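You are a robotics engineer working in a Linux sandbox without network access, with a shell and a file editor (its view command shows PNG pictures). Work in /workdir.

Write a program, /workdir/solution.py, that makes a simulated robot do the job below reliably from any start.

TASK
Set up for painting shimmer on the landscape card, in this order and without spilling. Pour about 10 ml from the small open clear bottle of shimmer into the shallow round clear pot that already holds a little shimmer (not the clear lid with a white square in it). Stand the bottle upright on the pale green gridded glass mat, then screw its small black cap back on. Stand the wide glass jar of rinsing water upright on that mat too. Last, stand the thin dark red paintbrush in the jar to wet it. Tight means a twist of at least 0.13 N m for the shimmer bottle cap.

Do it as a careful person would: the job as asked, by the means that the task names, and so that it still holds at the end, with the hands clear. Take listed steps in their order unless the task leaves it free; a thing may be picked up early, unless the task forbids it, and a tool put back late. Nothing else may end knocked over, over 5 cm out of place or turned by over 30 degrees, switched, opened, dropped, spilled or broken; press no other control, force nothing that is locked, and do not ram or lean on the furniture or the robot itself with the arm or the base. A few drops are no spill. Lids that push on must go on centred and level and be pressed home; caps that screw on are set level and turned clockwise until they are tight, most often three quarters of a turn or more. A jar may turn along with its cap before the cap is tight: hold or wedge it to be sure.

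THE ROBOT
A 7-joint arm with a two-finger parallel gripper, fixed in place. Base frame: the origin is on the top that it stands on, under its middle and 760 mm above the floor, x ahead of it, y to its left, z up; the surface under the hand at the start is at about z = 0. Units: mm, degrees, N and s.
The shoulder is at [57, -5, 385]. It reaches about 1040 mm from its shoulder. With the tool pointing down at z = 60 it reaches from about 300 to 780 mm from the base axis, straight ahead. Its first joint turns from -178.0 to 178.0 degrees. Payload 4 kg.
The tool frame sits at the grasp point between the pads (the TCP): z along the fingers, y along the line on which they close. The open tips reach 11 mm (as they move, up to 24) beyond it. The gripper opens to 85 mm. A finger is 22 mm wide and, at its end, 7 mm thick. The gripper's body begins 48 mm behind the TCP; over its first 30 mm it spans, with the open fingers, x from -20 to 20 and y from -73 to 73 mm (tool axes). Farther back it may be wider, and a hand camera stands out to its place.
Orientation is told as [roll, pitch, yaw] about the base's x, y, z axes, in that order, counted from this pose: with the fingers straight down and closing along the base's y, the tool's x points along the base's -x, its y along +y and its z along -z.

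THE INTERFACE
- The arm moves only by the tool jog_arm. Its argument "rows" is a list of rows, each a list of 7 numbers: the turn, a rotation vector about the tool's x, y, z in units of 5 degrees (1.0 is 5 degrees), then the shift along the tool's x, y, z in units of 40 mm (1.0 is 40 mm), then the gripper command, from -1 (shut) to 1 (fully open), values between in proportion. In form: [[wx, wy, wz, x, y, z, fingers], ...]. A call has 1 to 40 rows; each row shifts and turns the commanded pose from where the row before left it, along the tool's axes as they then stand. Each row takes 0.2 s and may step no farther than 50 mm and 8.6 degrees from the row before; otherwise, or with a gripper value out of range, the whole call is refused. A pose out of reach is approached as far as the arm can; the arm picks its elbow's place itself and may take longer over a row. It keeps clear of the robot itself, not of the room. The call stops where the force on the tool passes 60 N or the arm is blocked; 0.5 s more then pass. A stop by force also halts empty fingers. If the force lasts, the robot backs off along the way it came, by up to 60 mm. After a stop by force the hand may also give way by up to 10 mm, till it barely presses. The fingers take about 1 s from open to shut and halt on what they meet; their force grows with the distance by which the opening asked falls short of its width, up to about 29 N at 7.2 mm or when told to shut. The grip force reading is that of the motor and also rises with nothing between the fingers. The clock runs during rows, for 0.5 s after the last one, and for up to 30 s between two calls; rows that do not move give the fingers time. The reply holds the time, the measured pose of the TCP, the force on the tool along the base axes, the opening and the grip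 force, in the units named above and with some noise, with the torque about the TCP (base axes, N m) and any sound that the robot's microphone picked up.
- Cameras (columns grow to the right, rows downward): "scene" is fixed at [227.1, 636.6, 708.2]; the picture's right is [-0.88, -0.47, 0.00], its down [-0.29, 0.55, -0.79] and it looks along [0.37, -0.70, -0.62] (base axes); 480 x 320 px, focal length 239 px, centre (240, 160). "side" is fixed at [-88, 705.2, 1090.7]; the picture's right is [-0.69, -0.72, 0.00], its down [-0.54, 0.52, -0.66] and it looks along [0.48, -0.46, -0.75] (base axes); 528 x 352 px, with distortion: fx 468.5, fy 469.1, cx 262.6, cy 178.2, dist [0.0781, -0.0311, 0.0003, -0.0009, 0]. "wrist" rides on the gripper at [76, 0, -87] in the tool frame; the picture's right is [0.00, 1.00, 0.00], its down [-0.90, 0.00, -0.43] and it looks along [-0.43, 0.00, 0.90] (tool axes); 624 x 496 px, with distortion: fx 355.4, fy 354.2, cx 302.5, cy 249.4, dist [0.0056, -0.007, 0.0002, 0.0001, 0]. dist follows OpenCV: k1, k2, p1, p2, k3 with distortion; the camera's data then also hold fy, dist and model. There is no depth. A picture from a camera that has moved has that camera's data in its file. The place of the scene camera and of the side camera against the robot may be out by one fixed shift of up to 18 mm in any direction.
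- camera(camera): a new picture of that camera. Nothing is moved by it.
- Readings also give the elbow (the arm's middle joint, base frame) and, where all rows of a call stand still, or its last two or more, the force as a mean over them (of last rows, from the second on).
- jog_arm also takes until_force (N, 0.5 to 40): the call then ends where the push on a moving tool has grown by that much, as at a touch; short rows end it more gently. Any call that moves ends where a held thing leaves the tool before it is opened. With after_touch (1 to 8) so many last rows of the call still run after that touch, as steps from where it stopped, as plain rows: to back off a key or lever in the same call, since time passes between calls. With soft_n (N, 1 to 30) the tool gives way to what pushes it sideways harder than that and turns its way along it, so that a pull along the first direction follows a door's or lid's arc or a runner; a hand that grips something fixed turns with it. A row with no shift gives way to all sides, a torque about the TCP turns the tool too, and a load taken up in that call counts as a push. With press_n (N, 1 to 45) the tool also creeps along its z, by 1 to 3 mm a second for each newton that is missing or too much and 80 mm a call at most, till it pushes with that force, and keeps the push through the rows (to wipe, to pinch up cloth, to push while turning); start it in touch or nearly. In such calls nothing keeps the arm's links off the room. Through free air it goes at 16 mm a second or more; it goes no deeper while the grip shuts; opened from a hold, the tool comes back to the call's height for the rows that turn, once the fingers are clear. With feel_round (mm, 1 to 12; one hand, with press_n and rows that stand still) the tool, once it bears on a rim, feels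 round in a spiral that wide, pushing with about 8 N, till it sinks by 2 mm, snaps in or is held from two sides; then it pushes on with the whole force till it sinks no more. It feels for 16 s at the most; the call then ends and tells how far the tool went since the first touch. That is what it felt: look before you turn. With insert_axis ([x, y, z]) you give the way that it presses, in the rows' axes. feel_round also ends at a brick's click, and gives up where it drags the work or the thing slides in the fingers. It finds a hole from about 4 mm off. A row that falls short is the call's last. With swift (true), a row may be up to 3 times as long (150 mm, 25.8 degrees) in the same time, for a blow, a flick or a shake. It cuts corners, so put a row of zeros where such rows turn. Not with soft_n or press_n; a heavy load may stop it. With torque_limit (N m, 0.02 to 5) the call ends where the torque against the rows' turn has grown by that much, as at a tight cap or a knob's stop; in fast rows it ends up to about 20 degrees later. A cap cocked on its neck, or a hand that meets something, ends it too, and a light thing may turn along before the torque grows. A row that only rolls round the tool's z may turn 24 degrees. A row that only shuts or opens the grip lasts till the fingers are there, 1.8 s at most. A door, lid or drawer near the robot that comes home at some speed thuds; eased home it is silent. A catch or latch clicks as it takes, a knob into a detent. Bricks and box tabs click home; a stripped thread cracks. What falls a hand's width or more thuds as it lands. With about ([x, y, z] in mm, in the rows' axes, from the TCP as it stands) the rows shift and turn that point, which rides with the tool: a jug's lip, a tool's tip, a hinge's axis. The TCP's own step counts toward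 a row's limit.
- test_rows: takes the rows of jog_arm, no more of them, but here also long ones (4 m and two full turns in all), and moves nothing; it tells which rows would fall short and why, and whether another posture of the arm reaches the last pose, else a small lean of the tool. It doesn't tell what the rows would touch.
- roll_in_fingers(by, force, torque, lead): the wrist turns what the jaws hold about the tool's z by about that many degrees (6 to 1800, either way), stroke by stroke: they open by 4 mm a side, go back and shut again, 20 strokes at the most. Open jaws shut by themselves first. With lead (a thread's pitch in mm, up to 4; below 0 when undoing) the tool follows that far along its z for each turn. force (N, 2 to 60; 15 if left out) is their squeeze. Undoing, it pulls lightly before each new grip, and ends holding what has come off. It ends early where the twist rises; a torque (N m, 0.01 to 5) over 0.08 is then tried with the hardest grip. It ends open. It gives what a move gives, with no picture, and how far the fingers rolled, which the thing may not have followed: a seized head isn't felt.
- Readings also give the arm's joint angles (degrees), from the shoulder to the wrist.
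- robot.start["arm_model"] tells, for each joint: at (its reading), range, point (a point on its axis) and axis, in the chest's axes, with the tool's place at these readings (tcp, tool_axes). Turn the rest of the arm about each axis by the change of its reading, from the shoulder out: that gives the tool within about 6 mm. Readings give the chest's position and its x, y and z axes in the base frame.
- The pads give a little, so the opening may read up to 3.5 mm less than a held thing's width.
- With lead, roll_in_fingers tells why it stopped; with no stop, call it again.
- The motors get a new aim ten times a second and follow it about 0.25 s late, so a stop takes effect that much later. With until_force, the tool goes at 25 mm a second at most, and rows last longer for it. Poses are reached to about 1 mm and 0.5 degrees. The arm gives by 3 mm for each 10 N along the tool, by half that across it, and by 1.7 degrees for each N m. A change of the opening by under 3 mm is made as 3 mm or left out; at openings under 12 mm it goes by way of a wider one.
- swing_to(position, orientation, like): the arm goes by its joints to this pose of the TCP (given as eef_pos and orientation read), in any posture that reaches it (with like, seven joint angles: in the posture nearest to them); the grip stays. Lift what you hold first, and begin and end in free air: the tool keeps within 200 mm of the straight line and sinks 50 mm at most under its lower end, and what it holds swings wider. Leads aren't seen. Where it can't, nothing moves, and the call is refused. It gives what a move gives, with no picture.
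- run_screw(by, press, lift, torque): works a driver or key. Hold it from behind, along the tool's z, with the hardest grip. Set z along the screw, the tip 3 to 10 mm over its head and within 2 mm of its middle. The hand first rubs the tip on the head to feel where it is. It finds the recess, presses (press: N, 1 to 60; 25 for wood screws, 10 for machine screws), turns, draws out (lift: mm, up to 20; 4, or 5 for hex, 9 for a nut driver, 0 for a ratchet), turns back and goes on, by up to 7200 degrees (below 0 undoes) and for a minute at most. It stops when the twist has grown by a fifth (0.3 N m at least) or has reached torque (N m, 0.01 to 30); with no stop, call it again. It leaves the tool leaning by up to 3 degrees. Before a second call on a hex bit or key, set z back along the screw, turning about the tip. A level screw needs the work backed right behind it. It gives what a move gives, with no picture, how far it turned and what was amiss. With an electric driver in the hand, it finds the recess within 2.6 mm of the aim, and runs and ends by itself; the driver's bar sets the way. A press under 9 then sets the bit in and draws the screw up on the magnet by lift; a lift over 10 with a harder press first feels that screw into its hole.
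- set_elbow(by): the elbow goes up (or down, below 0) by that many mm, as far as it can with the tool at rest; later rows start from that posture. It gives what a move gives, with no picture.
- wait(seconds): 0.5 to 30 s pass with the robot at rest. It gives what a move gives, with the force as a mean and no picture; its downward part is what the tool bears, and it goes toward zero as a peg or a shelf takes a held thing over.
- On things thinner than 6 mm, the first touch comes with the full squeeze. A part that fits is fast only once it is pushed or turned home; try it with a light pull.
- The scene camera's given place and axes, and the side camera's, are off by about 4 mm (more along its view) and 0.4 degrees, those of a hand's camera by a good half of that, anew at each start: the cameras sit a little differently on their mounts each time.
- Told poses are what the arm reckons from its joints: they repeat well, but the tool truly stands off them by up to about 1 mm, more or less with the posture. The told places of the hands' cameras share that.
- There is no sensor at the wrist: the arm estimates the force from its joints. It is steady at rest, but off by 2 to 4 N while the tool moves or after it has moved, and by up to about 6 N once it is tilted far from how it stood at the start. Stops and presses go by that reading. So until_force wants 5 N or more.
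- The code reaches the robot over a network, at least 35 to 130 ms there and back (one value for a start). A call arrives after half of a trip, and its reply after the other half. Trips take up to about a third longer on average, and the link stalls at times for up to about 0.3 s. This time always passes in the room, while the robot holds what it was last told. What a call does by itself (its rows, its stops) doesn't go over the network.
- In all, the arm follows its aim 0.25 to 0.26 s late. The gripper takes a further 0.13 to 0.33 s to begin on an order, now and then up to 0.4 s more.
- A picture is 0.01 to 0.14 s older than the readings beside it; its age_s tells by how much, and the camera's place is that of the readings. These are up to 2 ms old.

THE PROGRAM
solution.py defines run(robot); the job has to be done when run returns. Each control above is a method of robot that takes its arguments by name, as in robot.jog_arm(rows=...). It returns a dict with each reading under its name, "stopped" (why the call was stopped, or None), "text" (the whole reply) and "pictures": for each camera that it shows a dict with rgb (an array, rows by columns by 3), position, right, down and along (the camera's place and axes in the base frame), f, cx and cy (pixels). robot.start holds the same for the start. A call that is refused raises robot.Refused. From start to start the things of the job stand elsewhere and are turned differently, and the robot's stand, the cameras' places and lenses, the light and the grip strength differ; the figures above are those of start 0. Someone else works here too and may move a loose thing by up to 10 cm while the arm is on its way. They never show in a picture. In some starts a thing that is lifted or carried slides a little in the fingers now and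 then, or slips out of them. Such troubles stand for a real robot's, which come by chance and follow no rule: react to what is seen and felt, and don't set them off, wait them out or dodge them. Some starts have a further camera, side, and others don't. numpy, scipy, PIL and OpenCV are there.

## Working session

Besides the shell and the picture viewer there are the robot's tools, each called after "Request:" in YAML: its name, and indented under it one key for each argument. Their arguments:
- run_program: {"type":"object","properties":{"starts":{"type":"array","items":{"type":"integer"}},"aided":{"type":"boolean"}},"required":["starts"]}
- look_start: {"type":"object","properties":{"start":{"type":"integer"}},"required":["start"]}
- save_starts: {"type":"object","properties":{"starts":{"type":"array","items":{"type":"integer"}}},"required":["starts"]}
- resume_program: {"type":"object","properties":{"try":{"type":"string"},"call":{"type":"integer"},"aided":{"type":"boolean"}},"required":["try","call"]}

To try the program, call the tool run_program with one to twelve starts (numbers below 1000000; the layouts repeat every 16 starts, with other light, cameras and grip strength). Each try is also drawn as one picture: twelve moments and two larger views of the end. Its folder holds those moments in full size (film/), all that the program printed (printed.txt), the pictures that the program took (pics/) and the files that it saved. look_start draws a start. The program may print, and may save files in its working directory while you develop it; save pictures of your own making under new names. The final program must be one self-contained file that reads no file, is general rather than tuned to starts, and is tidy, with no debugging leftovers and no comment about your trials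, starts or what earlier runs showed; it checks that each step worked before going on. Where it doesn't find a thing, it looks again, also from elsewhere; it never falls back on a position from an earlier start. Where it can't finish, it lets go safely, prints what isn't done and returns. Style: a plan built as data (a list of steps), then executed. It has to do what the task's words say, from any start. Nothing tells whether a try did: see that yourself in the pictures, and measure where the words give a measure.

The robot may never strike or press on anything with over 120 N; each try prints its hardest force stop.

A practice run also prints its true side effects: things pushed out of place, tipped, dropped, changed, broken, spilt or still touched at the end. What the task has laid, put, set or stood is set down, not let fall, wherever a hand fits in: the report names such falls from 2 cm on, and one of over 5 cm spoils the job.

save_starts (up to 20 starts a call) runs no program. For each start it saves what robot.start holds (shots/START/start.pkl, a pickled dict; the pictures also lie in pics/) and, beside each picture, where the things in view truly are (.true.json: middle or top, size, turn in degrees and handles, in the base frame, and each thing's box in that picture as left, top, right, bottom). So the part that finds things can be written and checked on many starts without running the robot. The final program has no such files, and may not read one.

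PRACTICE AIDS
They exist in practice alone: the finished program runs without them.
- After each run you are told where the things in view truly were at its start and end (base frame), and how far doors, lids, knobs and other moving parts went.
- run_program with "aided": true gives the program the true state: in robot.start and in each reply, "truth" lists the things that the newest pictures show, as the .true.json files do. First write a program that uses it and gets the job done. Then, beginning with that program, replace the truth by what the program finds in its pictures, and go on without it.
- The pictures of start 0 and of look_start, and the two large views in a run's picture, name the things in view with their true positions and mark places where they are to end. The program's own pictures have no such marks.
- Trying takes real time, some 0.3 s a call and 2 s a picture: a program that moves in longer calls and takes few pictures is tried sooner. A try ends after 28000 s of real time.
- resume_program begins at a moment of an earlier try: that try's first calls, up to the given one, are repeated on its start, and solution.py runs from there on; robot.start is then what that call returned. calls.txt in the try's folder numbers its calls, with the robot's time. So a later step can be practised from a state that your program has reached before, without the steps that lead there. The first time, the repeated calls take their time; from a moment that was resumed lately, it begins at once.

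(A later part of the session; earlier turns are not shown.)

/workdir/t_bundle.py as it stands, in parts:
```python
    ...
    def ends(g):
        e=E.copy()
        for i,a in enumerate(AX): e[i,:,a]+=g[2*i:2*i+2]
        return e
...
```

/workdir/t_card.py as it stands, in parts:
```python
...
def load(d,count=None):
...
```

Request:
run_program:
  starts: [700051,700204,700221,700238,700255,700000,700017,700085,700136,700153,700170,700187]

```text
start 700051: the program ran to its end; ended at 607 s after 351 calls; force stops 0; side effects: none; picture: runs/069_start700051/film.png
truly, at the start (base frame, mm): shimmer bottle middle [489.0, 568.0, 37.0], turned 20.0 degrees; clear shimmer pot middle [508.0, 458.0, 15.0], turned 103.0 degrees; glass craft mat middle [383.0, 340.0, 3.0], turned 0.0 degrees; rinsing jar middle [306.0, 740.0, 37.0], turned 71.0 degrees; fine red paintbrush middle [292.0, 410.0, 7.0], turned -85.0 degrees; blank card middle [-75.0, 440.0, 0.0], turned 88.0 degrees; ochre pastel lid middle [123.0, 401.0, 12.0], turned 86.0 degrees; peach pastel lid middle [117.0, 492.0, 12.0], turned 103.0 degrees; ochre pastel pan middle [123.0, 401.0, 7.0], turned 86.0 degrees; peach pastel pan middle [117.0, 492.0, 7.0], turned 103.0 degrees; black ink pad lid middle [-50.0, 585.0, 14.0], turned 3.0 degrees; black ink pad middle [-50.0, 585.0, 8.0], turned 3.0 degrees; empty cellophane sleeve middle [51.0, 292.0, 1.0], its own corners [[26.0, 219.0, 0.0], [108.0, 239.0, 1.0], [76.0, 365.0, 2.0], [-6.0, 345.0, 2.0]], 100% lying open; blue paintbrush middle [130.0, 573.0, 9.0], turned 0.0 degrees; punch lever middle [-260.0, 490.0, 71.0], turned to -0.0 degrees (shut 0.0, open 16.0); white brush tray middle [130.0, 595.0, 7.0], turned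 0.0 degrees
truly, at the end (base frame, mm): shimmer bottle middle [400.0, 468.0, 42.0], turned 77.0 degrees; clear shimmer pot middle [508.0, 458.0, 15.0], turned 103.0 degrees; glass craft mat middle [383.0, 340.0, 3.0], turned 0.0 degrees; rinsing jar middle [357.0, 267.0, 42.0], turned 71.0 degrees; fine red paintbrush middle [374.0, 248.0, 78.0], turned 132.0 degrees; ochre pastel lid middle [123.0, 401.0, 12.0], turned 86.0 degrees; ochre pastel pan middle [123.0, 401.0, 7.0], turned 86.0 degrees; shimmer bottle cap middle [400.0, 468.0, 75.0], turned -167.0 degrees; peach pastel lid middle [117.0, 492.0, 12.0], turned 103.0 degrees; peach pastel pan middle [117.0, 492.0, 7.0], turned 103.0 degrees; blue paintbrush middle [130.0, 573.0, 9.0], turned 0.0 degrees; empty cellophane sleeve middle [51.0, 292.0, 1.0], its own corners [[26.0, 219.0, 0.0], [108.0, 239.0, 1.0], [76.0, 365.0, 2.0], [-6.0, 345.0, 2.0]], 100% lying open; landscape card middle [438.0, 348.0, 7.0], turned -46.0 degrees; white brush tray middle [130.0, 595.0, 7.0], turned 0.0 degrees; yellow paintbrush middle [130.0, 610.0, 8.0], turned 0.0 degrees; white mixing cup middle [415.0, 575.0, 20.0], turned 0.0 degrees
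truly, parts that move: punch lever turns from 0 (shut) to 16 (open) degrees: -0 at the start, -0 to -0 on the way, -0 at the end
Done: look over the desk.
Setback: the bottle has slid in the fingers.
9.4 ml have left the bottle.
Done: pour about 10 ml of shimmer into the pot.
Done: stand the bottle on the mat.
Done: set the cap on the bottle.
Done: screw the cap tight.
Done: stand the jar on the mat.
Done: stand the brush in the jar.

start 700204: the program ran to its end; ended at 551 s after 365 calls; force stops 0; side effects: none; picture: runs/069_start700204/film.png
truly, at the start (base frame, mm): shimmer bottle middle [429.0, 623.0, 37.0], turned 34.0 degrees; clear shimmer pot middle [466.0, 473.0, 15.0], turned 53.0 degrees; glass craft mat middle [333.0, 390.0, 3.0], turned 0.0 degrees; rinsing jar middle [261.0, 733.0, 37.0], turned 116.0 degrees; fine red paintbrush middle [384.0, 230.0, 7.0], turned 10.0 degrees; landscape card middle [388.0, 398.0, 7.0], turned -46.0 degrees; cloud stencil pack middle [574.0, 372.0, 4.0], turned 9.0 degrees; red rubber stamp strip middle [594.0, 377.0, 2.0], turned -9.0 degrees
truly, at the end (base frame, mm): shimmer bottle middle [352.0, 518.0, 42.0], turned -170.0 degrees; clear shimmer pot middle [466.0, 473.0, 15.0], turned 53.0 degrees; glass craft mat middle [333.0, 390.0, 3.0], turned 0.0 degrees; rinsing jar middle [218.0, 473.0, 42.0], turned 116.0 degrees; fine red paintbrush middle [194.0, 482.0, 78.0], turned -17.0 degrees; ochre pastel lid middle [73.0, 451.0, 12.0], turned 86.0 degrees; ochre pastel pan middle [73.0, 451.0, 7.0], turned 86.0 degrees; peach pastel lid middle [67.0, 542.0, 12.0], turned 103.0 degrees; peach pastel pan middle [67.0, 542.0, 7.0], turned 103.0 degrees; shimmer bottle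 cap middle [352.0, 518.0, 75.0], turned -163.0 degrees; empty cellophane sleeve middle [1.0, 342.0, 1.0], its own corners [[-24.0, 269.0, 0.0], [58.0, 289.0, 1.0], [26.0, 415.0, 2.0], [-56.0, 395.0, 2.0]], 100% lying open; blue paintbrush middle [80.0, 623.0, 9.0], turned 0.0 degrees; white brush tray middle [80.0, 645.0, 7.0], turned 0.0 degrees; yellow paintbrush middle [80.0, 660.0, 8.0], turned 0.0 degrees; landscape card middle [388.0, 398.0, 7.0], turned -46.0 degrees; blank card middle [-125.0, 490.0, 0.0], turned 88.0 degrees
Done: look over the desk.
9.4 ml have left the bottle.
Done: pour about 10 ml of shimmer into the pot.
Done: stand the bottle on the mat.
Done: set the cap on the bottle.
Done: screw the cap tight.
Done: stand the jar on the mat.
Done: stand the brush in the jar.

start 700221: the program ran to its end; ended at 573 s after 291 calls; force stops 0; side effects: none; picture: runs/069_start700221/film.png
truly, at the start (base frame, mm): shimmer bottle middle [351.0, 575.0, 37.0], turned 0.0 degrees; clear shimmer pot middle [511.0, 258.0, 15.0], turned -168.0 degrees; glass craft mat middle [383.0, 340.0, 3.0], turned 0.0 degrees; rinsing jar middle [297.0, 700.0, 37.0], turned -174.0 degrees; fine red paintbrush middle [486.0, 172.0, 7.0], turned -176.0 degrees; sealed leaf stamp pack middle [160.0, 758.0, 390.0], turned 0.0 degrees; peach pastel lid middle [117.0, 492.0, 12.0], turned 103.0 degrees; peach pastel pan middle [117.0, 492.0, 7.0], turned 103.0 degrees; blue paintbrush middle [130.0, 573.0, 9.0], turned 0.0 degrees; ochre pastel lid middle [123.0, 401.0, 12.0], turned 86.0 degrees; white brush tray middle [130.0, 595.0, 7.0], turned 0.0 degrees; yellow paintbrush middle [130.0, 610.0, 8.0], turned 0.0 degrees; ochre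 pastel pan middle [123.0, 401.0, 7.0], turned 86.0 degrees; brush pot middle [190.0, 715.0, 48.0], turned 0.0 degrees; black ink pad lid middle [-50.0, 585.0, 14.0], turned 3.0 degrees; black ink pad middle [-50.0, 585.0, 8.0], turned 3.0 degrees
truly, at the end (base frame, mm): shimmer bottle middle [388.0, 254.0, 42.0], turned 165.0 degrees; clear shimmer pot middle [511.0, 258.0, 15.0], turned -168.0 degrees; glass craft mat middle [383.0, 340.0, 3.0], turned 0.0 degrees; rinsing jar middle [297.0, 457.0, 42.0], turned -174.0 degrees; fine red paintbrush middle [284.0, 478.0, 78.0], turned -57.0 degrees; peach pastel lid middle [117.0, 492.0, 12.0], turned 103.0 degrees; ochre pastel lid middle [123.0, 401.0, 12.0], turned 86.0 degrees; peach pastel pan middle [117.0, 492.0, 7.0], turned 103.0 degrees; ochre pastel pan middle [123.0, 401.0, 7.0], turned 86.0 degrees; blue paintbrush middle [130.0, 573.0, 9.0], turned 0.0 degrees; white brush tray middle [130.0, 595.0, 7.0], turned 0.0 degrees; yellow paintbrush middle [130.0, 610.0, 8.0], turned 0.0 degrees; sealed leaf stamp pack middle [160.0, 758.0, 390.0], turned 0.0 degrees; shimmer bottle cap middle [388.0, 254.0, 75.0], turned -167.0 degrees; brush pot middle [190.0, 715.0, 48.0], turned 0.0 degrees; empty cellophane sleeve middle [51.0, 292.0, 1.0], its own corners [[26.0, 219.0, 0.0], [108.0, 239.0, 1.0], [76.0, 365.0, 2.0], [-6.0, 345.0, 2.0]], 100% lying open
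Done: look over the desk.
8.8 ml have left the bottle.
Done: pour about 10 ml of shimmer into the pot.
Done: stand the bottle on the mat.
Done: set the cap on the bottle.
Done: screw the cap tight.
Done: stand the jar on the mat.
Done: stand the brush in the jar.

start 700238: the program ran to its end; ended at 599 s after 398 calls; force stops 0; side effects: none; picture: runs/069_start700238/film.png
truly, at the start (base frame, mm): shimmer bottle middle [734.0, 473.0, 37.0], turned 56.0 degrees; clear shimmer pot middle [524.0, 395.0, 15.0], turned 10.0 degrees; glass craft mat middle [383.0, 290.0, 3.0], turned 0.0 degrees; rinsing jar middle [296.0, 540.0, 37.0], turned 88.0 degrees; fine red paintbrush middle [294.0, 207.0, 7.0], turned -105.0 degrees; sealed leaf stamp pack middle [160.0, 708.0, 390.0], turned 0.0 degrees; blue paintbrush middle [130.0, 523.0, 9.0], turned 0.0 degrees; peach pastel lid middle [117.0, 442.0, 12.0], turned 103.0 degrees; yellow paintbrush middle [130.0, 560.0, 8.0], turned 0.0 degrees; brush pot middle [190.0, 665.0, 48.0], turned 0.0 degrees; white brush tray middle [130.0, 545.0, 7.0], turned 0.0 degrees; peach pastel pan middle [117.0, 442.0, 7.0], turned 103.0 degrees; ochre pastel lid middle [123.0, 351.0, 12.0], turned 86.0 degrees; ochre pastel pan middle [123.0, 351.0, 7.0], turned 86.0 degrees; white mixing cup middle [415.0, 525.0, 20.0], turned 0.0 degrees; black ink pad lid middle [-50.0, 535.0, 14.0], turned 3.0 degrees
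truly, at the end (base frame, mm): shimmer bottle middle [398.0, 422.0, 42.0], turned -50.0 degrees; clear shimmer pot middle [524.0, 395.0, 15.0], turned 10.0 degrees; glass craft mat middle [383.0, 290.0, 3.0], turned 0.0 degrees; rinsing jar middle [268.0, 371.0, 42.0], turned 48.0 degrees; fine red paintbrush middle [253.0, 392.0, 78.0], turned -57.0 degrees; ochre pastel lid middle [123.0, 351.0, 12.0], turned 86.0 degrees; peach pastel lid middle [117.0, 442.0, 12.0], turned 103.0 degrees; ochre pastel pan middle [123.0, 351.0, 7.0], turned 86.0 degrees; peach pastel pan middle [117.0, 442.0, 7.0], turned 103.0 degrees; blue paintbrush middle [130.0, 523.0, 9.0], turned 0.0 degrees; shimmer bottle cap middle [398.0, 422.0, 75.0], turned 112.0 degrees; white brush tray middle [130.0, 545.0, 7.0], turned 0.0 degrees; yellow paintbrush middle [130.0, 560.0, 8.0], turned 0.0 degrees; empty cellophane sleeve middle [51.0, 242.0, 1.0], its own corners [[26.0, 169.0, 0.0], [108.0, 189.0, 1.0], [76.0, 315.0, 2.0], [-6.0, 295.0, 2.0]], 100% lying open; sealed leaf stamp pack middle [160.0, 708.0, 390.0], turned 0.0 degrees; blank card middle [-75.0, 390.0, 0.0], turned 88.0 degrees
Done: look over the desk.
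10.1 ml have left the bottle.
Done: pour about 10 ml of shimmer into the pot.
Done: stand the bottle on the mat.
Done: set the cap on the bottle.
Done: screw the cap tight.
Done: stand the jar on the mat.
Done: stand the brush in the jar.

start 700255: the program ran to its end; ended at 481 s after 336 calls; force stops 0; side effects: none; picture: runs/069_start700255/film.png
truly, at the start (base frame, mm): shimmer bottle middle [557.0, 630.0, 37.0], turned 43.0 degrees; clear shimmer pot middle [550.0, 260.0, 15.0], turned -97.0 degrees; glass craft mat middle [433.0, 390.0, 3.0], turned 0.0 degrees; rinsing jar middle [355.0, 741.0, 37.0], turned -5.0 degrees; fine red paintbrush middle [366.0, 339.0, 7.0], turned 172.0 degrees; ochre pastel lid middle [173.0, 451.0, 12.0], turned 86.0 degrees; ochre pastel pan middle [173.0, 451.0, 7.0], turned 86.0 degrees; peach pastel lid middle [167.0, 542.0, 12.0], turned 103.0 degrees; empty cellophane sleeve middle [101.0, 342.0, 1.0], its own corners [[76.0, 269.0, 0.0], [158.0, 289.0, 1.0], [126.0, 415.0, 2.0], [44.0, 395.0, 2.0]], 100% lying open; peach pastel pan middle [167.0, 542.0, 7.0], turned 103.0 degrees; sealed leaf stamp pack middle [210.0, 808.0, 390.0], turned 0.0 degrees; landscape card middle [488.0, 398.0, 7.0], turned -46.0 degrees; blue paintbrush middle [180.0, 623.0, 9.0], turned 0.0 degrees
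truly, at the end (base frame, mm): shimmer bottle middle [465.0, 253.0, 42.0], turned 86.0 degrees; clear shimmer pot middle [550.0, 260.0, 15.0], turned -97.0 degrees; glass craft mat middle [433.0, 390.0, 3.0], turned 0.0 degrees; rinsing jar middle [357.0, 507.0, 42.0], turned 36.0 degrees; fine red paintbrush middle [378.0, 521.0, 78.0], turned -150.0 degrees; shimmer bottle cap middle [465.0, 253.0, 75.0], turned -167.0 degrees; landscape card middle [488.0, 398.0, 7.0], turned -46.0 degrees; ochre pastel lid middle [173.0, 451.0, 12.0], turned 86.0 degrees; ochre pastel pan middle [173.0, 451.0, 7.0], turned 86.0 degrees; white mixing cup middle [465.0, 625.0, 20.0], turned 0.0 degrees; peach pastel lid middle [167.0, 542.0, 12.0], turned 103.0 degrees; peach pastel pan middle [167.0, 542.0, 7.0], turned 103.0 degrees; empty cellophane sleeve middle [101.0, 342.0, 1.0], its own corners [[76.0, 269.0, 0.0], [158.0, 289.0, 1.0], [126.0, 415.0, 2.0], [44.0, 395.0, 2.0]], 100% lying open; blue paintbrush middle [180.0, 623.0, 9.0], turned 0.0 degrees; white brush tray middle [180.0, 645.0, 7.0], turned 0.0 degrees; cloud stencil pack middle [674.0, 372.0, 4.0], turned 9.0 degrees
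Done: look over the desk.
10.8 ml have left the bottle.
Done: pour about 10 ml of shimmer into the pot.
Done: stand the bottle on the mat.
Done: set the cap on the bottle.
Done: screw the cap tight.
Done: stand the jar on the mat.
Done: stand the brush in the jar.

start 700000: the program ran to its end; ended at 536 s after 311 calls; force stops 0; side effects: none; picture: runs/069_start700000/film.png
truly, at the start (base frame, mm): shimmer bottle middle [727.0, 102.0, 37.0], turned 4.0 degrees; clear shimmer pot middle [464.0, 205.0, 15.0], turned 30.0 degrees; glass craft mat middle [370.0, 111.0, 3.0], turned -45.0 degrees; rinsing jar middle [632.0, 445.0, 37.0], turned -133.0 degrees; fine red paintbrush middle [279.0, 144.0, 7.0], turned 4.0 degrees; red rubber stamp strip middle [545.0, -83.0, 2.0], turned -54.0 degrees; cloud stencil pack middle [527.0, -72.0, 4.0], turned -36.0 degrees; navy card middle [608.0, -269.0, 0.0], turned 41.0 degrees; shimmer bottle cap middle [269.0, -156.0, 7.0], turned -45.0 degrees; small glaze swatch middle [650.0, 34.0, 3.0], turned -17.0 degrees; clear pot lid middle [649.0, 37.0, 5.0], turned -179.0 degrees
truly, at the end (base frame, mm): shimmer bottle middle [535.0, 135.0, 42.0], turned -32.0 degrees; clear shimmer pot middle [464.0, 205.0, 15.0], turned 30.0 degrees; glass craft mat middle [370.0, 111.0, 3.0], turned -45.0 degrees; rinsing jar middle [378.0, 265.0, 42.0], turned -93.0 degrees; fine red paintbrush middle [361.0, 284.0, 78.0], turned -49.0 degrees; ochre pastel lid middle [229.0, 338.0, 12.0], turned 41.0 degrees; ochre pastel pan middle [229.0, 338.0, 7.0], turned 41.0 degrees; peach pastel lid middle [289.0, 406.0, 12.0], turned 58.0 degrees; peach pastel pan middle [289.0, 406.0, 7.0], turned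 58.0 degrees; empty cellophane sleeve middle [101.0, 312.0, 1.0], its own corners [[31.0, 278.0, 0.0], [104.0, 234.0, 1.0], [171.0, 346.0, 2.0], [98.0, 389.0, 2.0]], 100% lying open; blue paintbrush middle [356.0, 455.0, 9.0], turned -45.0 degrees; white brush tray middle [371.0, 470.0, 7.0], turned -45.0 degrees; yellow paintbrush middle [382.0, 481.0, 8.0], turned -45.0 degrees; brush pot middle [499.0, 513.0, 48.0], turned -45.0 degrees; landscape card middle [415.0, 78.0, 7.0], turned -91.0 degrees; white mixing cup middle [559.0, 255.0, 20.0], turned -45.0 degrees
Done: look over the desk.
9.6 ml have left the bottle.
Done: pour about 10 ml of shimmer into the pot.
Done: stand the bottle on the mat.
Done: set the cap on the bottle.
Done: screw the cap tight.
Setback: the rinsing jar is not to be seen in its place.
Done: stand the jar on the mat.
Done: stand the brush in the jar.

start 700017: the program ran to its end; ended at 600 s after 361 calls; force stops 0; side effects: none; picture: runs/069_start700017/film.png
truly, at the start (base frame, mm): shimmer bottle middle [549.0, 626.0, 37.0], turned -102.0 degrees; clear shimmer pot middle [468.0, 452.0, 15.0], turned 110.0 degrees; glass craft mat middle [333.0, 390.0, 3.0], turned 0.0 degrees; rinsing jar middle [285.0, 735.0, 37.0], turned 109.0 degrees; fine red paintbrush middle [211.0, 419.0, 7.0], turned 65.0 degrees; ochre pastel lid middle [73.0, 451.0, 12.0], turned 86.0 degrees; sealed leaf stamp pack middle [110.0, 808.0, 390.0], turned 0.0 degrees; blank card middle [-125.0, 490.0, 0.0], turned 88.0 degrees; peach pastel lid middle [67.0, 542.0, 12.0], turned 103.0 degrees; ochre pastel pan middle [73.0, 451.0, 7.0], turned 86.0 degrees; peach pastel pan middle [67.0, 542.0, 7.0], turned 103.0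 degrees; empty cellophane sleeve middle [1.0, 342.0, 1.0], its own corners [[-24.0, 269.0, 0.0], [58.0, 289.0, 1.0], [26.0, 415.0, 2.0], [-56.0, 395.0, 2.0]], 100% lying open; black ink pad lid middle [-100.0, 635.0, 14.0], turned 3.0 degrees; black ink pad middle [-100.0, 635.0, 8.0], turned 3.0 degrees; punch lever middle [-310.0, 540.0, 71.0], turned to -0.0 degrees (shut 0.0, open 16.0); blue paintbrush middle [80.0, 623.0, 9.0], turned 0.0 degrees
truly, at the end (base frame, mm): shimmer bottle middle [346.0, 519.0, 42.0], turned 112.0 degrees; clear shimmer pot middle [468.0, 452.0, 15.0], turned 110.0 degrees; glass craft mat middle [333.0, 390.0, 3.0], turned 0.0 degrees; rinsing jar middle [311.0, 314.0, 42.0], turned -163.0 degrees; fine red paintbrush middle [286.0, 318.0, 78.0], turned -9.0 degrees; landscape card middle [388.0, 398.0, 7.0], turned -46.0 degrees; shimmer bottle cap middle [346.0, 519.0, 75.0], turned -131.0 degrees; cloud stencil pack middle [574.0, 372.0, 4.0], turned 9.0 degrees; red rubber stamp strip middle [594.0, 377.0, 2.0], turned -9.0 degrees; ochre pastel lid middle [73.0, 451.0, 12.0], turned 86.0 degrees; ochre pastel pan middle [73.0, 451.0, 7.0], turned 86.0 degrees; empty cellophane sleeve middle [1.0, 342.0, 1.0], its own corners [[-24.0, 269.0, 0.0], [58.0, 289.0, 1.0], [26.0, 415.0, 2.0], [-56.0, 395.0, 2.0]], 100% lying open
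truly, parts that move: punch lever turns from 0 (shut) to 16 (open) degrees: -0 at the start, -0 to -0 on the way, -0 at the end
Done: look over the desk.
11.0 ml have left the bottle.
Done: pour about 10 ml of shimmer into the pot.
Done: stand the bottle on the mat.
Done: set the cap on the bottle.
Done: screw the cap tight.
Done: stand the jar on the mat.
Done: stand the brush in the jar.

start 700085: the program ran to its end; ended at 620 s after 392 calls; force stops 0; side effects: none; picture: runs/069_start700085/film.png
truly, at the start (base frame, mm): shimmer bottle middle [619.0, 683.0, 37.0], turned -116.0 degrees; clear shimmer pot middle [190.0, 441.0, 15.0], turned -158.0 degrees; glass craft mat middle [283.0, 390.0, 3.0], turned 0.0 degrees; rinsing jar middle [209.0, 777.0, 37.0], turned -61.0 degrees; fine red paintbrush middle [235.0, 261.0, 7.0], turned -147.0 degrees; shimmer bottle cap middle [400.0, 130.0, 7.0], turned 0.0 degrees; red rubber stamp strip middle [544.0, 377.0, 2.0], turned -9.0 degrees; cloud stencil pack middle [524.0, 372.0, 4.0], turned 9.0 degrees; navy card middle [720.0, 290.0, 0.0], turned 86.0 degrees; landscape card middle [338.0, 398.0, 7.0], turned -46.0 degrees
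truly, at the end (base frame, mm): shimmer bottle middle [290.0, 509.0, 42.0], turned 143.0 degrees; clear shimmer pot middle [190.0, 441.0, 15.0], turned -158.0 degrees; glass craft mat middle [283.0, 390.0, 3.0], turned 0.0 degrees; rinsing jar middle [152.0, 523.0, 42.0], turned -20.0 degrees; fine red paintbrush middle [128.0, 530.0, 78.0], turned -10.0 degrees; ochre pastel lid middle [23.0, 451.0, 12.0], turned 86.0 degrees; ochre pastel pan middle [23.0, 451.0, 7.0], turned 86.0 degrees; peach pastel lid middle [17.0, 542.0, 12.0], turned 103.0 degrees; peach pastel pan middle [17.0, 542.0, 7.0], turned 103.0 degrees; shimmer bottle cap middle [290.0, 509.0, 75.0], turned -168.0 degrees; blue paintbrush middle [30.0, 623.0, 9.0], turned 0.0 degrees; white brush tray middle [30.0, 645.0, 7.0], turned 0.0 degrees; yellow paintbrush middle [30.0, 660.0, 8.0], turned 0.0 degrees; sealed leaf stamp pack middle [60.0, 808.0, 390.0], turned 0.0 degrees; brush pot middle [90.0, 765.0, 48.0], turned 0.0 degrees; landscape card middle [338.0, 398.0, 7.0], turned -46.0 degrees
Done: look over the desk.
Setback: the bottle has slid in the fingers.
10.9 ml have left the bottle.
Done: pour about 10 ml of shimmer into the pot.
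Done: stand the bottle on the mat.
Done: set the cap on the bottle.
Done: screw the cap tight.
Done: stand the jar on the mat.
Done: stand the brush in the jar.

start 700136: the program ran to its end; ended at 568 s after 323 calls; force stops 0; side effects: none; picture: runs/069_start700136/film.png
truly, at the start (base frame, mm): shimmer bottle middle [520.0, 579.0, 37.0], turned 93.0 degrees; clear shimmer pot middle [193.0, 440.0, 15.0], turned -108.0 degrees; glass craft mat middle [283.0, 290.0, 3.0], turned 0.0 degrees; rinsing jar middle [223.0, 561.0, 37.0], turned 84.0 degrees; fine red paintbrush middle [252.0, 176.0, 7.0], turned -143.0 degrees; landscape card middle [338.0, 298.0, 7.0], turned -46.0 degrees; cloud stencil pack middle [524.0, 272.0, 4.0], turned 9.0 degrees; red rubber stamp strip middle [544.0, 277.0, 2.0], turned -9.0 degrees; clear pot lid middle [533.0, 435.0, 5.0], turned -134.0 degrees; small glaze swatch middle [536.0, 434.0, 3.0], turned 28.0 degrees; white mixing cup middle [315.0, 525.0, 20.0], turned 0.0 degrees; shimmer bottle cap middle [400.0, 30.0, 7.0], turned 0.0 degrees; bead jar lid middle [520.0, 675.0, 44.0], turned 0.0 degrees
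truly, at the end (base frame, mm): shimmer bottle middle [238.0, 367.0, 42.0], turned -36.0 degrees; clear shimmer pot middle [193.0, 440.0, 15.0], turned -108.0 degrees; glass craft mat middle [283.0, 290.0, 3.0], turned 0.0 degrees; rinsing jar middle [398.0, 411.0, 42.0], turned 85.0 degrees; fine red paintbrush middle [421.0, 420.0, 78.0], turned -159.0 degrees; shimmer bottle cap middle [238.0, 367.0, 75.0], turned 80.0 degrees; landscape card middle [338.0, 298.0, 7.0], turned -46.0 degrees; cloud stencil pack middle [524.0, 272.0, 4.0], turned 9.0 degrees; red rubber stamp strip middle [544.0, 277.0, 2.0], turned -9.0 degrees; white mixing cup middle [315.0, 525.0, 20.0], turned 0.0 degrees; clear pot lid middle [533.0, 435.0, 5.0], turned -134.0 degrees; small glaze swatch middle [536.0, 434.0, 3.0], turned 28.0 degrees; with love foam sticker middle [320.0, 645.0, 1.0], turned 3.0 degrees; ochre pastel lid middle [23.0, 351.0, 12.0], turned 86.0 degrees; ochre pastel pan middle [23.0, 351.0, 7.0], turned 86.0 degrees; small bead dish middle [430.0, 665.0, 12.0], turned 0.0 degrees
Done: look over the desk.
10.4 ml have left the bottle.
Done: pour about 10 ml of shimmer into the pot.
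Done: stand the bottle on the mat.
Done: set the cap on the bottle.
Done: screw the cap tight.
Done: stand the jar on the mat.
Done: stand the brush in the jar.

start 700153: the program ran to its end; ended at 594 s after 368 calls; force stops 0; side effects: none; picture: runs/069_start700153/film.png
truly, at the start (base frame, mm): shimmer bottle middle [342.0, 511.0, 37.0], turned 94.0 degrees; clear shimmer pot middle [520.0, 210.0, 15.0], turned -48.0 degrees; glass craft mat middle [383.0, 290.0, 3.0], turned 0.0 degrees; rinsing jar middle [337.0, 646.0, 37.0], turned 95.0 degrees; fine red paintbrush middle [295.0, 243.0, 7.0], turned 47.0 degrees; landscape card middle [438.0, 298.0, 7.0], turned -46.0 degrees; cloud stencil pack middle [624.0, 272.0, 4.0], turned 9.0 degrees; red rubber stamp strip middle [644.0, 277.0, 2.0], turned -9.0 degrees; shimmer bottle cap middle [500.0, 30.0, 7.0], turned 0.0 degrees; clear pot lid middle [633.0, 435.0, 5.0], turned -134.0 degrees; small glaze swatch middle [636.0, 434.0, 3.0], turned 28.0 degrees; white mixing cup middle [415.0, 525.0, 20.0], turned 0.0 degrees
truly, at the end (base frame, mm): shimmer bottle middle [430.0, 153.0, 42.0], turned -175.0 degrees; clear shimmer pot middle [520.0, 210.0, 15.0], turned -47.0 degrees; glass craft mat middle [383.0, 290.0, 3.0], turned 0.0 degrees; rinsing jar middle [336.0, 406.0, 42.0], turned 95.0 degrees; fine red paintbrush middle [315.0, 420.0, 78.0], turned -34.0 degrees; shimmer bottle cap middle [430.0, 153.0, 75.0], turned -125.0 degrees; landscape card middle [438.0, 298.0, 7.0], turned -46.0 degrees; ochre pastel lid middle [123.0, 351.0, 12.0], turned 86.0 degrees; ochre pastel pan middle [123.0, 351.0, 7.0], turned 86.0 degrees; peach pastel lid middle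 [117.0, 442.0, 12.0], turned 103.0 degrees; peach pastel pan middle [117.0, 442.0, 7.0], turned 103.0 degrees; white mixing cup middle [415.0, 525.0, 20.0], turned 0.0 degrees; blue paintbrush middle [130.0, 523.0, 9.0], turned 0.0 degrees; white brush tray middle [130.0, 545.0, 7.0], turned 0.0 degrees; yellow paintbrush middle [130.0, 560.0, 8.0], turned 0.0 degrees; cloud stencil pack middle [624.0, 272.0, 4.0], turned 9.0 degrees
Done: look over the desk.
Setback: the bottle has slid in the fingers.
Setback: the bottle has slid in the fingers.
9.0 ml have left the bottle.
Done: pour about 10 ml of shimmer into the pot.
Done: stand the bottle on the mat.
Done: set the cap on the bottle.
Done: screw the cap tight.
Done: stand the jar on the mat.
Done: stand the brush in the jar.

start 700170: the program ran to its end; ended at 644 s after 429 calls; force stops 0; side effects: none; picture: runs/069_start700170/film.png
truly, at the start (base frame, mm): shimmer bottle middle [678.0, 511.0, 37.0], turned 167.0 degrees; clear shimmer pot middle [432.0, 184.0, 15.0], turned 109.0 degrees; glass craft mat middle [333.0, 290.0, 3.0], turned 0.0 degrees; rinsing jar middle [270.0, 643.0, 37.0], turned -34.0 degrees; fine red paintbrush middle [290.0, 159.0, 7.0], turned 18.0 degrees; landscape card middle [388.0, 298.0, 7.0], turned -46.0 degrees; white mixing cup middle [365.0, 525.0, 20.0], turned 0.0 degrees; ochre pastel lid middle [73.0, 351.0, 12.0], turned 86.0 degrees; ochre pastel pan middle [73.0, 351.0, 7.0], turned 86.0 degrees; peach pastel lid middle [67.0, 442.0, 12.0], turned 103.0 degrees; peach pastel pan middle [67.0, 442.0, 7.0], turned 103.0 degrees; sealed leaf stamp pack middle [110.0, 708.0, 390.0], turned 0.0 degrees; blue paintbrush middle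 [80.0, 523.0, 9.0], turned 0.0 degrees; white brush tray middle [80.0, 545.0, 7.0], turned 0.0 degrees; yellow paintbrush middle [80.0, 560.0, 8.0], turned 0.0 degrees; empty cellophane sleeve middle [1.0, 242.0, 1.0], its own corners [[-24.0, 169.0, 0.0], [58.0, 189.0, 1.0], [26.0, 315.0, 2.0], [-56.0, 295.0, 2.0]], 100% lying open
truly, at the end (base frame, mm): shimmer bottle middle [466.0, 370.0, 42.0], turned -103.0 degrees; clear shimmer pot middle [432.0, 184.0, 15.0], turned 109.0 degrees; glass craft mat middle [333.0, 290.0, 3.0], turned 0.0 degrees; rinsing jar middle [218.0, 405.0, 42.0], turned 6.0 degrees; fine red paintbrush middle [194.0, 414.0, 78.0], turned -20.0 degrees; ochre pastel lid middle [73.0, 351.0, 12.0], turned 86.0 degrees; ochre pastel pan middle [73.0, 351.0, 7.0], turned 86.0 degrees; peach pastel lid middle [67.0, 442.0, 12.0], turned 103.0 degrees; peach pastel pan middle [67.0, 442.0, 7.0], turned 103.0 degrees; landscape card middle [388.0, 298.0, 7.0], turned -46.0 degrees; empty cellophane sleeve middle [1.0, 242.0, 1.0], its own corners [[-24.0, 169.0, 0.0], [58.0, 189.0, 1.0], [26.0, 315.0, 2.0], [-56.0, 295.0, 2.0]], 100% lying open; shimmer bottle cap middle [466.0, 370.0, 75.0], turned -167.0 degrees; blue paintbrush middle [80.0, 523.0, 9.0], turned 0.0 degrees; white brush tray middle [80.0, 545.0, 7.0], turned 0.0 degrees; white mixing cup middle [365.0, 525.0, 20.0], turned 0.0 degrees; yellow paintbrush middle [80.0, 560.0, 8.0], turned 0.0 degrees
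truly, parts that move: heat tool switch slides from 0 (shut) to 12 (open) mm: 0 at the start, 0 to 0 on the way, 0 at the end
Done: look over the desk.
Setback: the bottle has slid in the fingers.
Setback: the bottle has slid in the fingers.
9.7 ml have left the bottle.
Done: pour about 10 ml of shimmer into the pot.
Done: stand the bottle on the mat.
Done: set the cap on the bottle.
Done: screw the cap tight.
Done: stand the jar on the mat.
Done: stand the brush in the jar.

start 700187: the program ran to its end; ended at 526 s after 346 calls; force stops 0; side effects: none; picture: runs/069_start700187/film.png
truly, at the start (base frame, mm): shimmer bottle middle [475.0, 560.0, 37.0], turned 8.0 degrees; clear shimmer pot middle [143.0, 409.0, 15.0], turned 157.0 degrees; glass craft mat middle [283.0, 290.0, 3.0], turned 0.0 degrees; rinsing jar middle [214.0, 607.0, 37.0], turned -158.0 degrees; fine red paintbrush middle [226.0, 191.0, 7.0], turned 148.0 degrees; landscape card middle [338.0, 298.0, 7.0], turned -46.0 degrees; white mixing cup middle [315.0, 525.0, 20.0], turned 0.0 degrees; sealed leaf stamp pack middle [60.0, 708.0, 390.0], turned 0.0 degrees; ochre pastel lid middle [23.0, 351.0, 12.0], turned 86.0 degrees; ochre pastel pan middle [23.0, 351.0, 7.0], turned 86.0 degrees; peach pastel lid middle [17.0, 442.0, 12.0], turned 103.0 degrees
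truly, at the end (base frame, mm): shimmer bottle middle [224.0, 380.0, 42.0], turned -37.0 degrees; clear shimmer pot middle [143.0, 409.0, 15.0], turned 157.0 degrees; glass craft mat middle [283.0, 290.0, 3.0], turned 0.0 degrees; rinsing jar middle [349.0, 424.0, 42.0], turned -158.0 degrees; fine red paintbrush middle [373.0, 434.0, 78.0], turned -156.0 degrees; shimmer bottle cap middle [224.0, 380.0, 75.0], turned 102.0 degrees; landscape card middle [338.0, 298.0, 7.0], turned -46.0 degrees; white mixing cup middle [315.0, 525.0, 20.0], turned 0.0 degrees; cloud stencil pack middle [524.0, 272.0, 4.0], turned 9.0 degrees; red rubber stamp strip middle [544.0, 277.0, 2.0], turned -9.0 degrees; clear pot lid middle [533.0, 435.0, 5.0], turned -134.0 degrees; small glaze swatch middle [536.0, 434.0, 3.0], turned 28.0 degrees; ochre pastel lid middle [23.0, 351.0, 12.0], turned 86.0 degrees; ochre pastel pan middle [23.0, 351.0, 7.0], turned 86.0 degrees; with love foam sticker middle [320.0, 645.0, 1.0], turned 3.0 degrees; peach pastel lid middle [17.0, 442.0, 12.0], turned 103.0 degrees
Done: look over the desk.
10.8 ml have left the bottle.
Done: pour about 10 ml of shimmer into the pot.
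Done: stand the bottle on the mat.
Done: set the cap on the bottle.
Done: screw the cap tight.
Done: stand the jar on the mat.
Setback: the arm did not get through (stopped in row 4: the held thing left the tool; the commanded pose is now the measured one).
Done: stand the brush in the jar.
```

Request:
run_program:
  starts: [700034,700068,700102,700119]

```text
start 700034: the program ran to its end; ended at 623 s after 424 calls; force stops 0; side effects: none; picture: runs/070_start700034/film.png
truly, at the start (base frame, mm): shimmer bottle middle [594.0, 583.0, 37.0], turned 79.0 degrees; clear shimmer pot middle [299.0, 437.0, 15.0], turned 49.0 degrees; glass craft mat middle [383.0, 290.0, 3.0], turned 0.0 degrees; rinsing jar middle [307.0, 658.0, 37.0], turned 72.0 degrees; fine red paintbrush middle [318.0, 165.0, 7.0], turned 170.0 degrees; landscape card middle [438.0, 298.0, 7.0], turned -46.0 degrees; ochre pastel lid middle [123.0, 351.0, 12.0], turned 86.0 degrees; white mixing cup middle [415.0, 525.0, 20.0], turned 0.0 degrees; sealed leaf stamp pack middle [160.0, 708.0, 390.0], turned 0.0 degrees; ochre pastel pan middle [123.0, 351.0, 7.0], turned 86.0 degrees; peach pastel lid middle [117.0, 442.0, 12.0], turned 103.0 degrees
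truly, at the end (base frame, mm): shimmer bottle middle [302.0, 349.0, 42.0], turned -27.0 degrees; clear shimmer pot middle [299.0, 437.0, 15.0], turned 49.0 degrees; glass craft mat middle [383.0, 290.0, 3.0], turned 0.0 degrees; rinsing jar middle [497.0, 404.0, 42.0], turned 73.0 degrees; fine red paintbrush middle [493.0, 429.0, 78.0], turned -79.0 degrees; landscape card middle [438.0, 298.0, 7.0], turned -46.0 degrees; cloud stencil pack middle [624.0, 272.0, 4.0], turned 9.0 degrees; red rubber stamp strip middle [644.0, 277.0, 2.0], turned -9.0 degrees; shimmer bottle cap middle [302.0, 349.0, 75.0], turned 173.0 degrees; clear pot lid middle [633.0, 435.0, 5.0], turned -134.0 degrees; small glaze swatch middle [636.0, 434.0, 3.0], turned 28.0 degrees; white mixing cup middle [415.0, 525.0, 20.0], turned 0.0 degrees; ochre pastel lid middle [123.0, 351.0, 12.0], turned 86.0 degrees; ochre pastel pan middle [123.0, 351.0, 7.0], turned 86.0 degrees
Done: look over the desk.
9.1 ml have left the bottle.
Done: pour about 10 ml of shimmer into the pot.
Done: stand the bottle on the mat.
Done: set the cap on the bottle.
Done: screw the cap tight.
Done: stand the jar on the mat.
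Done: stand the brush in the jar.

start 700068: the program ran to its end; ended at 570 s after 359 calls; force stops 0; side effects: none; picture: runs/070_start700068/film.png
truly, at the start (base frame, mm): shimmer bottle middle [578.0, 170.0, 37.0], turned 7.0 degrees; clear shimmer pot middle [379.0, 509.0, 15.0], turned -153.0 degrees; glass craft mat middle [290.0, 467.0, 3.0], turned -90.0 degrees; rinsing jar middle [574.0, 527.0, 37.0], turned -142.0 degrees; fine red paintbrush middle [317.0, 598.0, 7.0], turned 176.0 degrees; shimmer bottle cap middle [30.0, 350.0, 7.0], turned -90.0 degrees; landscape card middle [298.0, 412.0, 7.0], turned -136.0 degrees
truly, at the end (base frame, mm): shimmer bottle middle [424.0, 387.0, 42.0], turned -90.0 degrees; clear shimmer pot middle [379.0, 509.0, 15.0], turned -153.0 degrees; glass craft mat middle [290.0, 467.0, 3.0], turned -90.0 degrees; rinsing jar middle [216.0, 497.0, 42.0], turned -141.0 degrees; fine red paintbrush middle [240.0, 491.0, 78.0], turned 162.0 degrees; shimmer bottle cap middle [424.0, 387.0, 75.0], turned 143.0 degrees; landscape card middle [298.0, 412.0, 7.0], turned -136.0 degrees; cloud stencil pack middle [272.0, 226.0, 4.0], turned -81.0 degrees; red rubber stamp strip middle [277.0, 206.0, 2.0], turned -99.0 degrees; white mixing cup middle [525.0, 435.0, 20.0], turned -90.0 degrees; clear pot lid middle [435.0, 217.0, 5.0], turned 136.0 degrees; small glaze swatch middle [434.0, 214.0, 3.0], turned -62.0 degrees; ochre pastel lid middle [351.0, 727.0, 12.0], turned -4.0 degrees; ochre pastel pan middle [351.0, 727.0, 7.0], turned -4.0 degrees; peach pastel lid middle [442.0, 733.0, 12.0], turned 13.0 degrees; peach pastel pan middle [442.0, 733.0, 7.0], turned 13.0 degrees
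Done: look over the desk.
11.0 ml have left the bottle.
Done: pour about 10 ml of shimmer into the pot.
Done: stand the bottle on the mat.
Done: set the cap on the bottle.
Done: screw the cap tight.
Done: stand the jar on the mat.
Done: stand the brush in the jar.

start 700102: the program ran to its end; ended at 500 s after 326 calls; force stops 0; side effects: none; picture: runs/070_start700102/film.png
truly, at the start (base frame, mm): shimmer bottle middle [501.0, 650.0, 37.0], turned -39.0 degrees; clear shimmer pot middle [125.0, 370.0, 15.0], turned 118.0 degrees; glass craft mat middle [233.0, 340.0, 3.0], turned 0.0 degrees; rinsing jar middle [151.0, 718.0, 37.0], turned 82.0 degrees; fine red paintbrush middle [277.0, 243.0, 7.0], turned -22.0 degrees; landscape card middle [288.0, 348.0, 7.0], turned -46.0 degrees; cloud stencil pack middle [474.0, 322.0, 4.0], turned 9.0 degrees; red rubber stamp strip middle [494.0, 327.0, 2.0], turned -9.0 degrees; shimmer bottle cap middle [350.0, 80.0, 7.0], turned 0.0 degrees
truly, at the end (base frame, mm): shimmer bottle middle [228.0, 458.0, 42.0], turned -145.0 degrees; clear shimmer pot middle [125.0, 370.0, 15.0], turned 118.0 degrees; glass craft mat middle [233.0, 340.0, 3.0], turned 0.0 degrees; rinsing jar middle [99.0, 472.0, 42.0], turned 82.0 degrees; fine red paintbrush middle [73.0, 473.0, 78.0], turned -3.0 degrees; shimmer bottle cap middle [228.0, 458.0, 75.0], turned -167.0 degrees; ochre pastel lid middle [-27.0, 401.0, 12.0], turned 86.0 degrees; landscape card middle [288.0, 348.0, 7.0], turned -46.0 degrees; ochre pastel pan middle [-27.0, 401.0, 7.0], turned 86.0 degrees; peach pastel lid middle [-33.0, 492.0, 12.0], turned 103.0 degrees; peach pastel pan middle [-33.0, 492.0, 7.0], turned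 103.0 degrees; white mixing cup middle [265.0, 575.0, 20.0], turned 0.0 degrees; blue paintbrush middle [-20.0, 573.0, 9.0], turned 0.0 degrees; empty cellophane sleeve middle [-99.0, 292.0, 1.0], its own corners [[-124.0, 219.0, 0.0], [-42.0, 239.0, 1.0], [-74.0, 365.0, 2.0], [-156.0, 345.0, 2.0]], 100% lying open; white brush tray middle [-20.0, 595.0, 7.0], turned 0.0 degrees; yellow paintbrush middle [-20.0, 610.0, 8.0], turned 0.0 degrees
Done: look over the desk.
9.0 ml have left the bottle.
Done: pour about 10 ml of shimmer into the pot.
Done: stand the bottle on the mat.
Done: set the cap on the bottle.
Done: screw the cap tight.
Done: stand the jar on the mat.
Done: stand the brush in the jar.

start 700119: the program ran to its end; ended at 541 s after 349 calls; force stops 0; side effects: none; picture: runs/070_start700119/film.png
truly, at the start (base frame, mm): shimmer bottle middle [298.0, 684.0, 37.0], turned 168.0 degrees; clear shimmer pot middle [520.0, 266.0, 15.0], turned -47.0 degrees; glass craft mat middle [383.0, 390.0, 3.0], turned 0.0 degrees; rinsing jar middle [293.0, 769.0, 37.0], turned -80.0 degrees; fine red paintbrush middle [310.0, 337.0, 7.0], turned -83.0 degrees; shimmer bottle cap middle [500.0, 130.0, 7.0], turned 0.0 degrees; red rubber stamp strip middle [644.0, 377.0, 2.0], turned -9.0 degrees; cloud stencil pack middle [624.0, 372.0, 4.0], turned 9.0 degrees; landscape card middle [438.0, 398.0, 7.0], turned -46.0 degrees; navy card middle [820.0, 290.0, 0.0], turned 86.0 degrees
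truly, at the end (base frame, mm): shimmer bottle middle [341.0, 463.0, 42.0], turned 120.0 degrees; clear shimmer pot middle [520.0, 266.0, 15.0], turned -47.0 degrees; glass craft mat middle [383.0, 390.0, 3.0], turned 0.0 degrees; rinsing jar middle [513.0, 460.0, 42.0], turned -79.0 degrees; fine red paintbrush middle [507.0, 484.0, 78.0], turned -77.0 degrees; cloud stencil pack middle [624.0, 372.0, 4.0], turned 9.0 degrees; red rubber stamp strip middle [644.0, 377.0, 2.0], turned -9.0 degrees; landscape card middle [438.0, 398.0, 7.0], turned -46.0 degrees; shimmer bottle cap middle [341.0, 463.0, 75.0], turned -130.0 degrees; clear pot lid middle [633.0, 535.0, 5.0], turned -134.0 degrees; small glaze swatch middle [636.0, 534.0, 3.0], turned 28.0 degrees; navy card middle [820.0, 290.0, 0.0], turned 86.0 degrees; white mixing cup middle [415.0, 625.0, 20.0], turned 0.0 degrees
Done: look over the desk.
10.2 ml have left the bottle.
Done: pour about 10 ml of shimmer into the pot.
Done: stand the bottle on the mat.
Done: set the cap on the bottle.
Done: screw the cap tight.
Done: stand the jar on the mat.
Done: stand the brush in the jar.
```

```bash
cd /workdir && cat > tmp/ends.py <<'E'
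import glob,json,numpy as np,cv2,sys
ENDS={700051:((400,468),(357,267)),700204:((352,518),(218,473)),700221:((388,254),(297,457)),700238:((398,422),(268,371)),
700255:((465,253),(357,507)),700000:((535,135),(378,265)),700017:((346,519),(311,314)),700085:((290,509),(152,523)),
700136:((238,367),(398,411)),700153:((430,153),(336,406)),700170:((466,370),(218,405)),700187:((224,380),(349,424))}
def crop(d,P,half,label,far=420):
    for f in sorted(glob.glob(d+'/pics/*wrist.png'),key=lambda f:-int(f.split('/')[-1].split('_')[0])):
        j=json.load(open(f[:-4]+'.json')); v=P-np.array(j['position']); z=v@np.array(j['along'])
        if not 150<z<far: continue
        u=j['cx']+j['f']*(v@np.array(j['right']))/z; w=j['cy']+j['f']*(v@np.array(j['down']))/z; r=j['f']*half/z
        if not(40<u<584 and 40<w<265): continue
        t=cv2.warpAffine(cv2.imread(f),np.array([[130/r,0,130-u*130/r],[0,130/r,130-w*130/r]]),(260,260),flags=cv2.INTER_CUBIC)
        cv2.putText(t,f"{label} {f.split('/')[-1][:3]}",(4,16),0,0.55,(0,255,255),2); return t
T=[]
for s,(b,j) in ENDS.items():
    d=f'runs/069_start{s}'; T+=[crop(d,np.array([*b,45.]),65,s),crop(d,np.array([*j,70.]),115,s)]
cv2.imwrite('tmp/ends.png',np.vstack([np.hstack(T[i:i+6]) for i in range(0,len(T),6)]))
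E
python tmp/ends.py
```

```text
(no output)
```

View /workdir/tmp/ends.png

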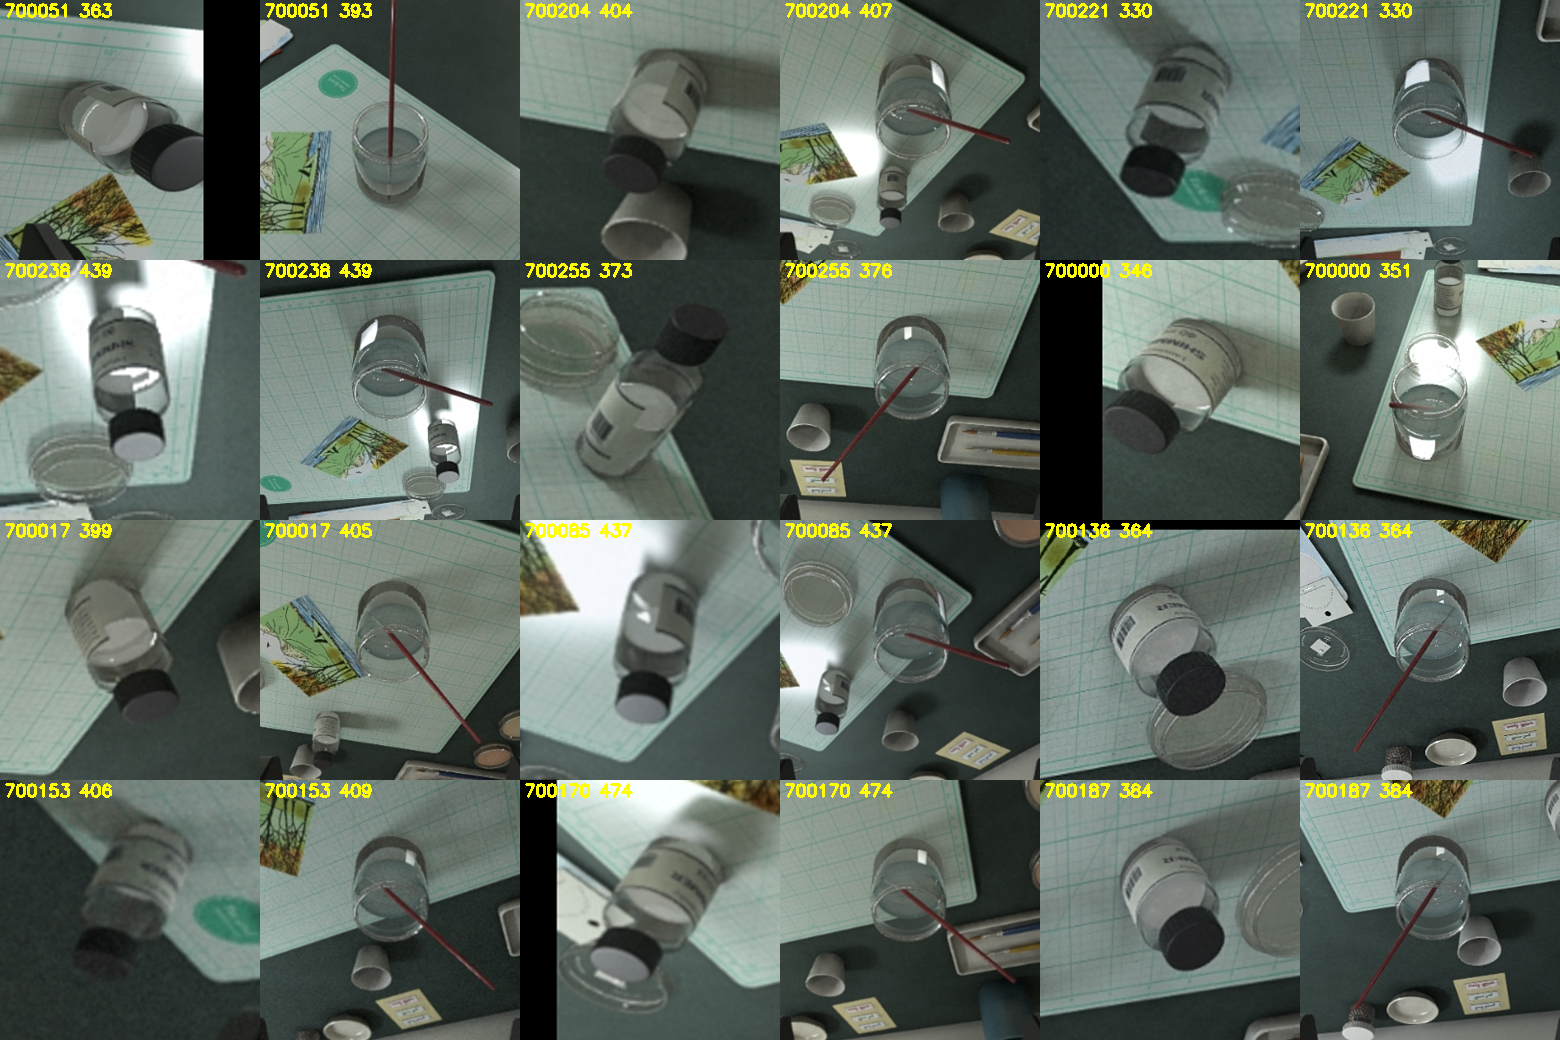

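```bash
cd /workdir && cmp solution.py runs/070_start700119/solution.py && cmp solution.py runs/069_start700051/solution.py && echo "solution.py is the tested file"; cat runs/069_*/printed.txt runs/070_*/printed.txt | grep "ml have" | sort -n | sed -n '1p;$p'; grep -H "Setback\|Not done" runs/069_*/printed.txt runs/070_*/printed.txt | cut -c1-130
```

```text
solution.py is the tested file
8.8 ml have left the bottle.
11.0 ml have left the bottle.
runs/069_start700000/printed.txt:Setback: the rinsing jar is not to be seen in its place.
runs/069_start700051/printed.txt:Setback: the bottle has slid in the fingers.
runs/069_start700085/printed.txt:Setback: the bottle has slid in the fingers.
runs/069_start700153/printed.txt:Setback: the bottle has slid in the fingers.
runs/069_start700153/printed.txt:Setback: the bottle has slid in the fingers.
runs/069_start700170/printed.txt:Setback: the bottle has slid in the fingers.
runs/069_start700170/printed.txt:Setback: the bottle has slid in the fingers.
runs/069_start700187/printed.txt:Setback: the arm did not get through (stopped in row 4: the held thing left the tool; the command
```

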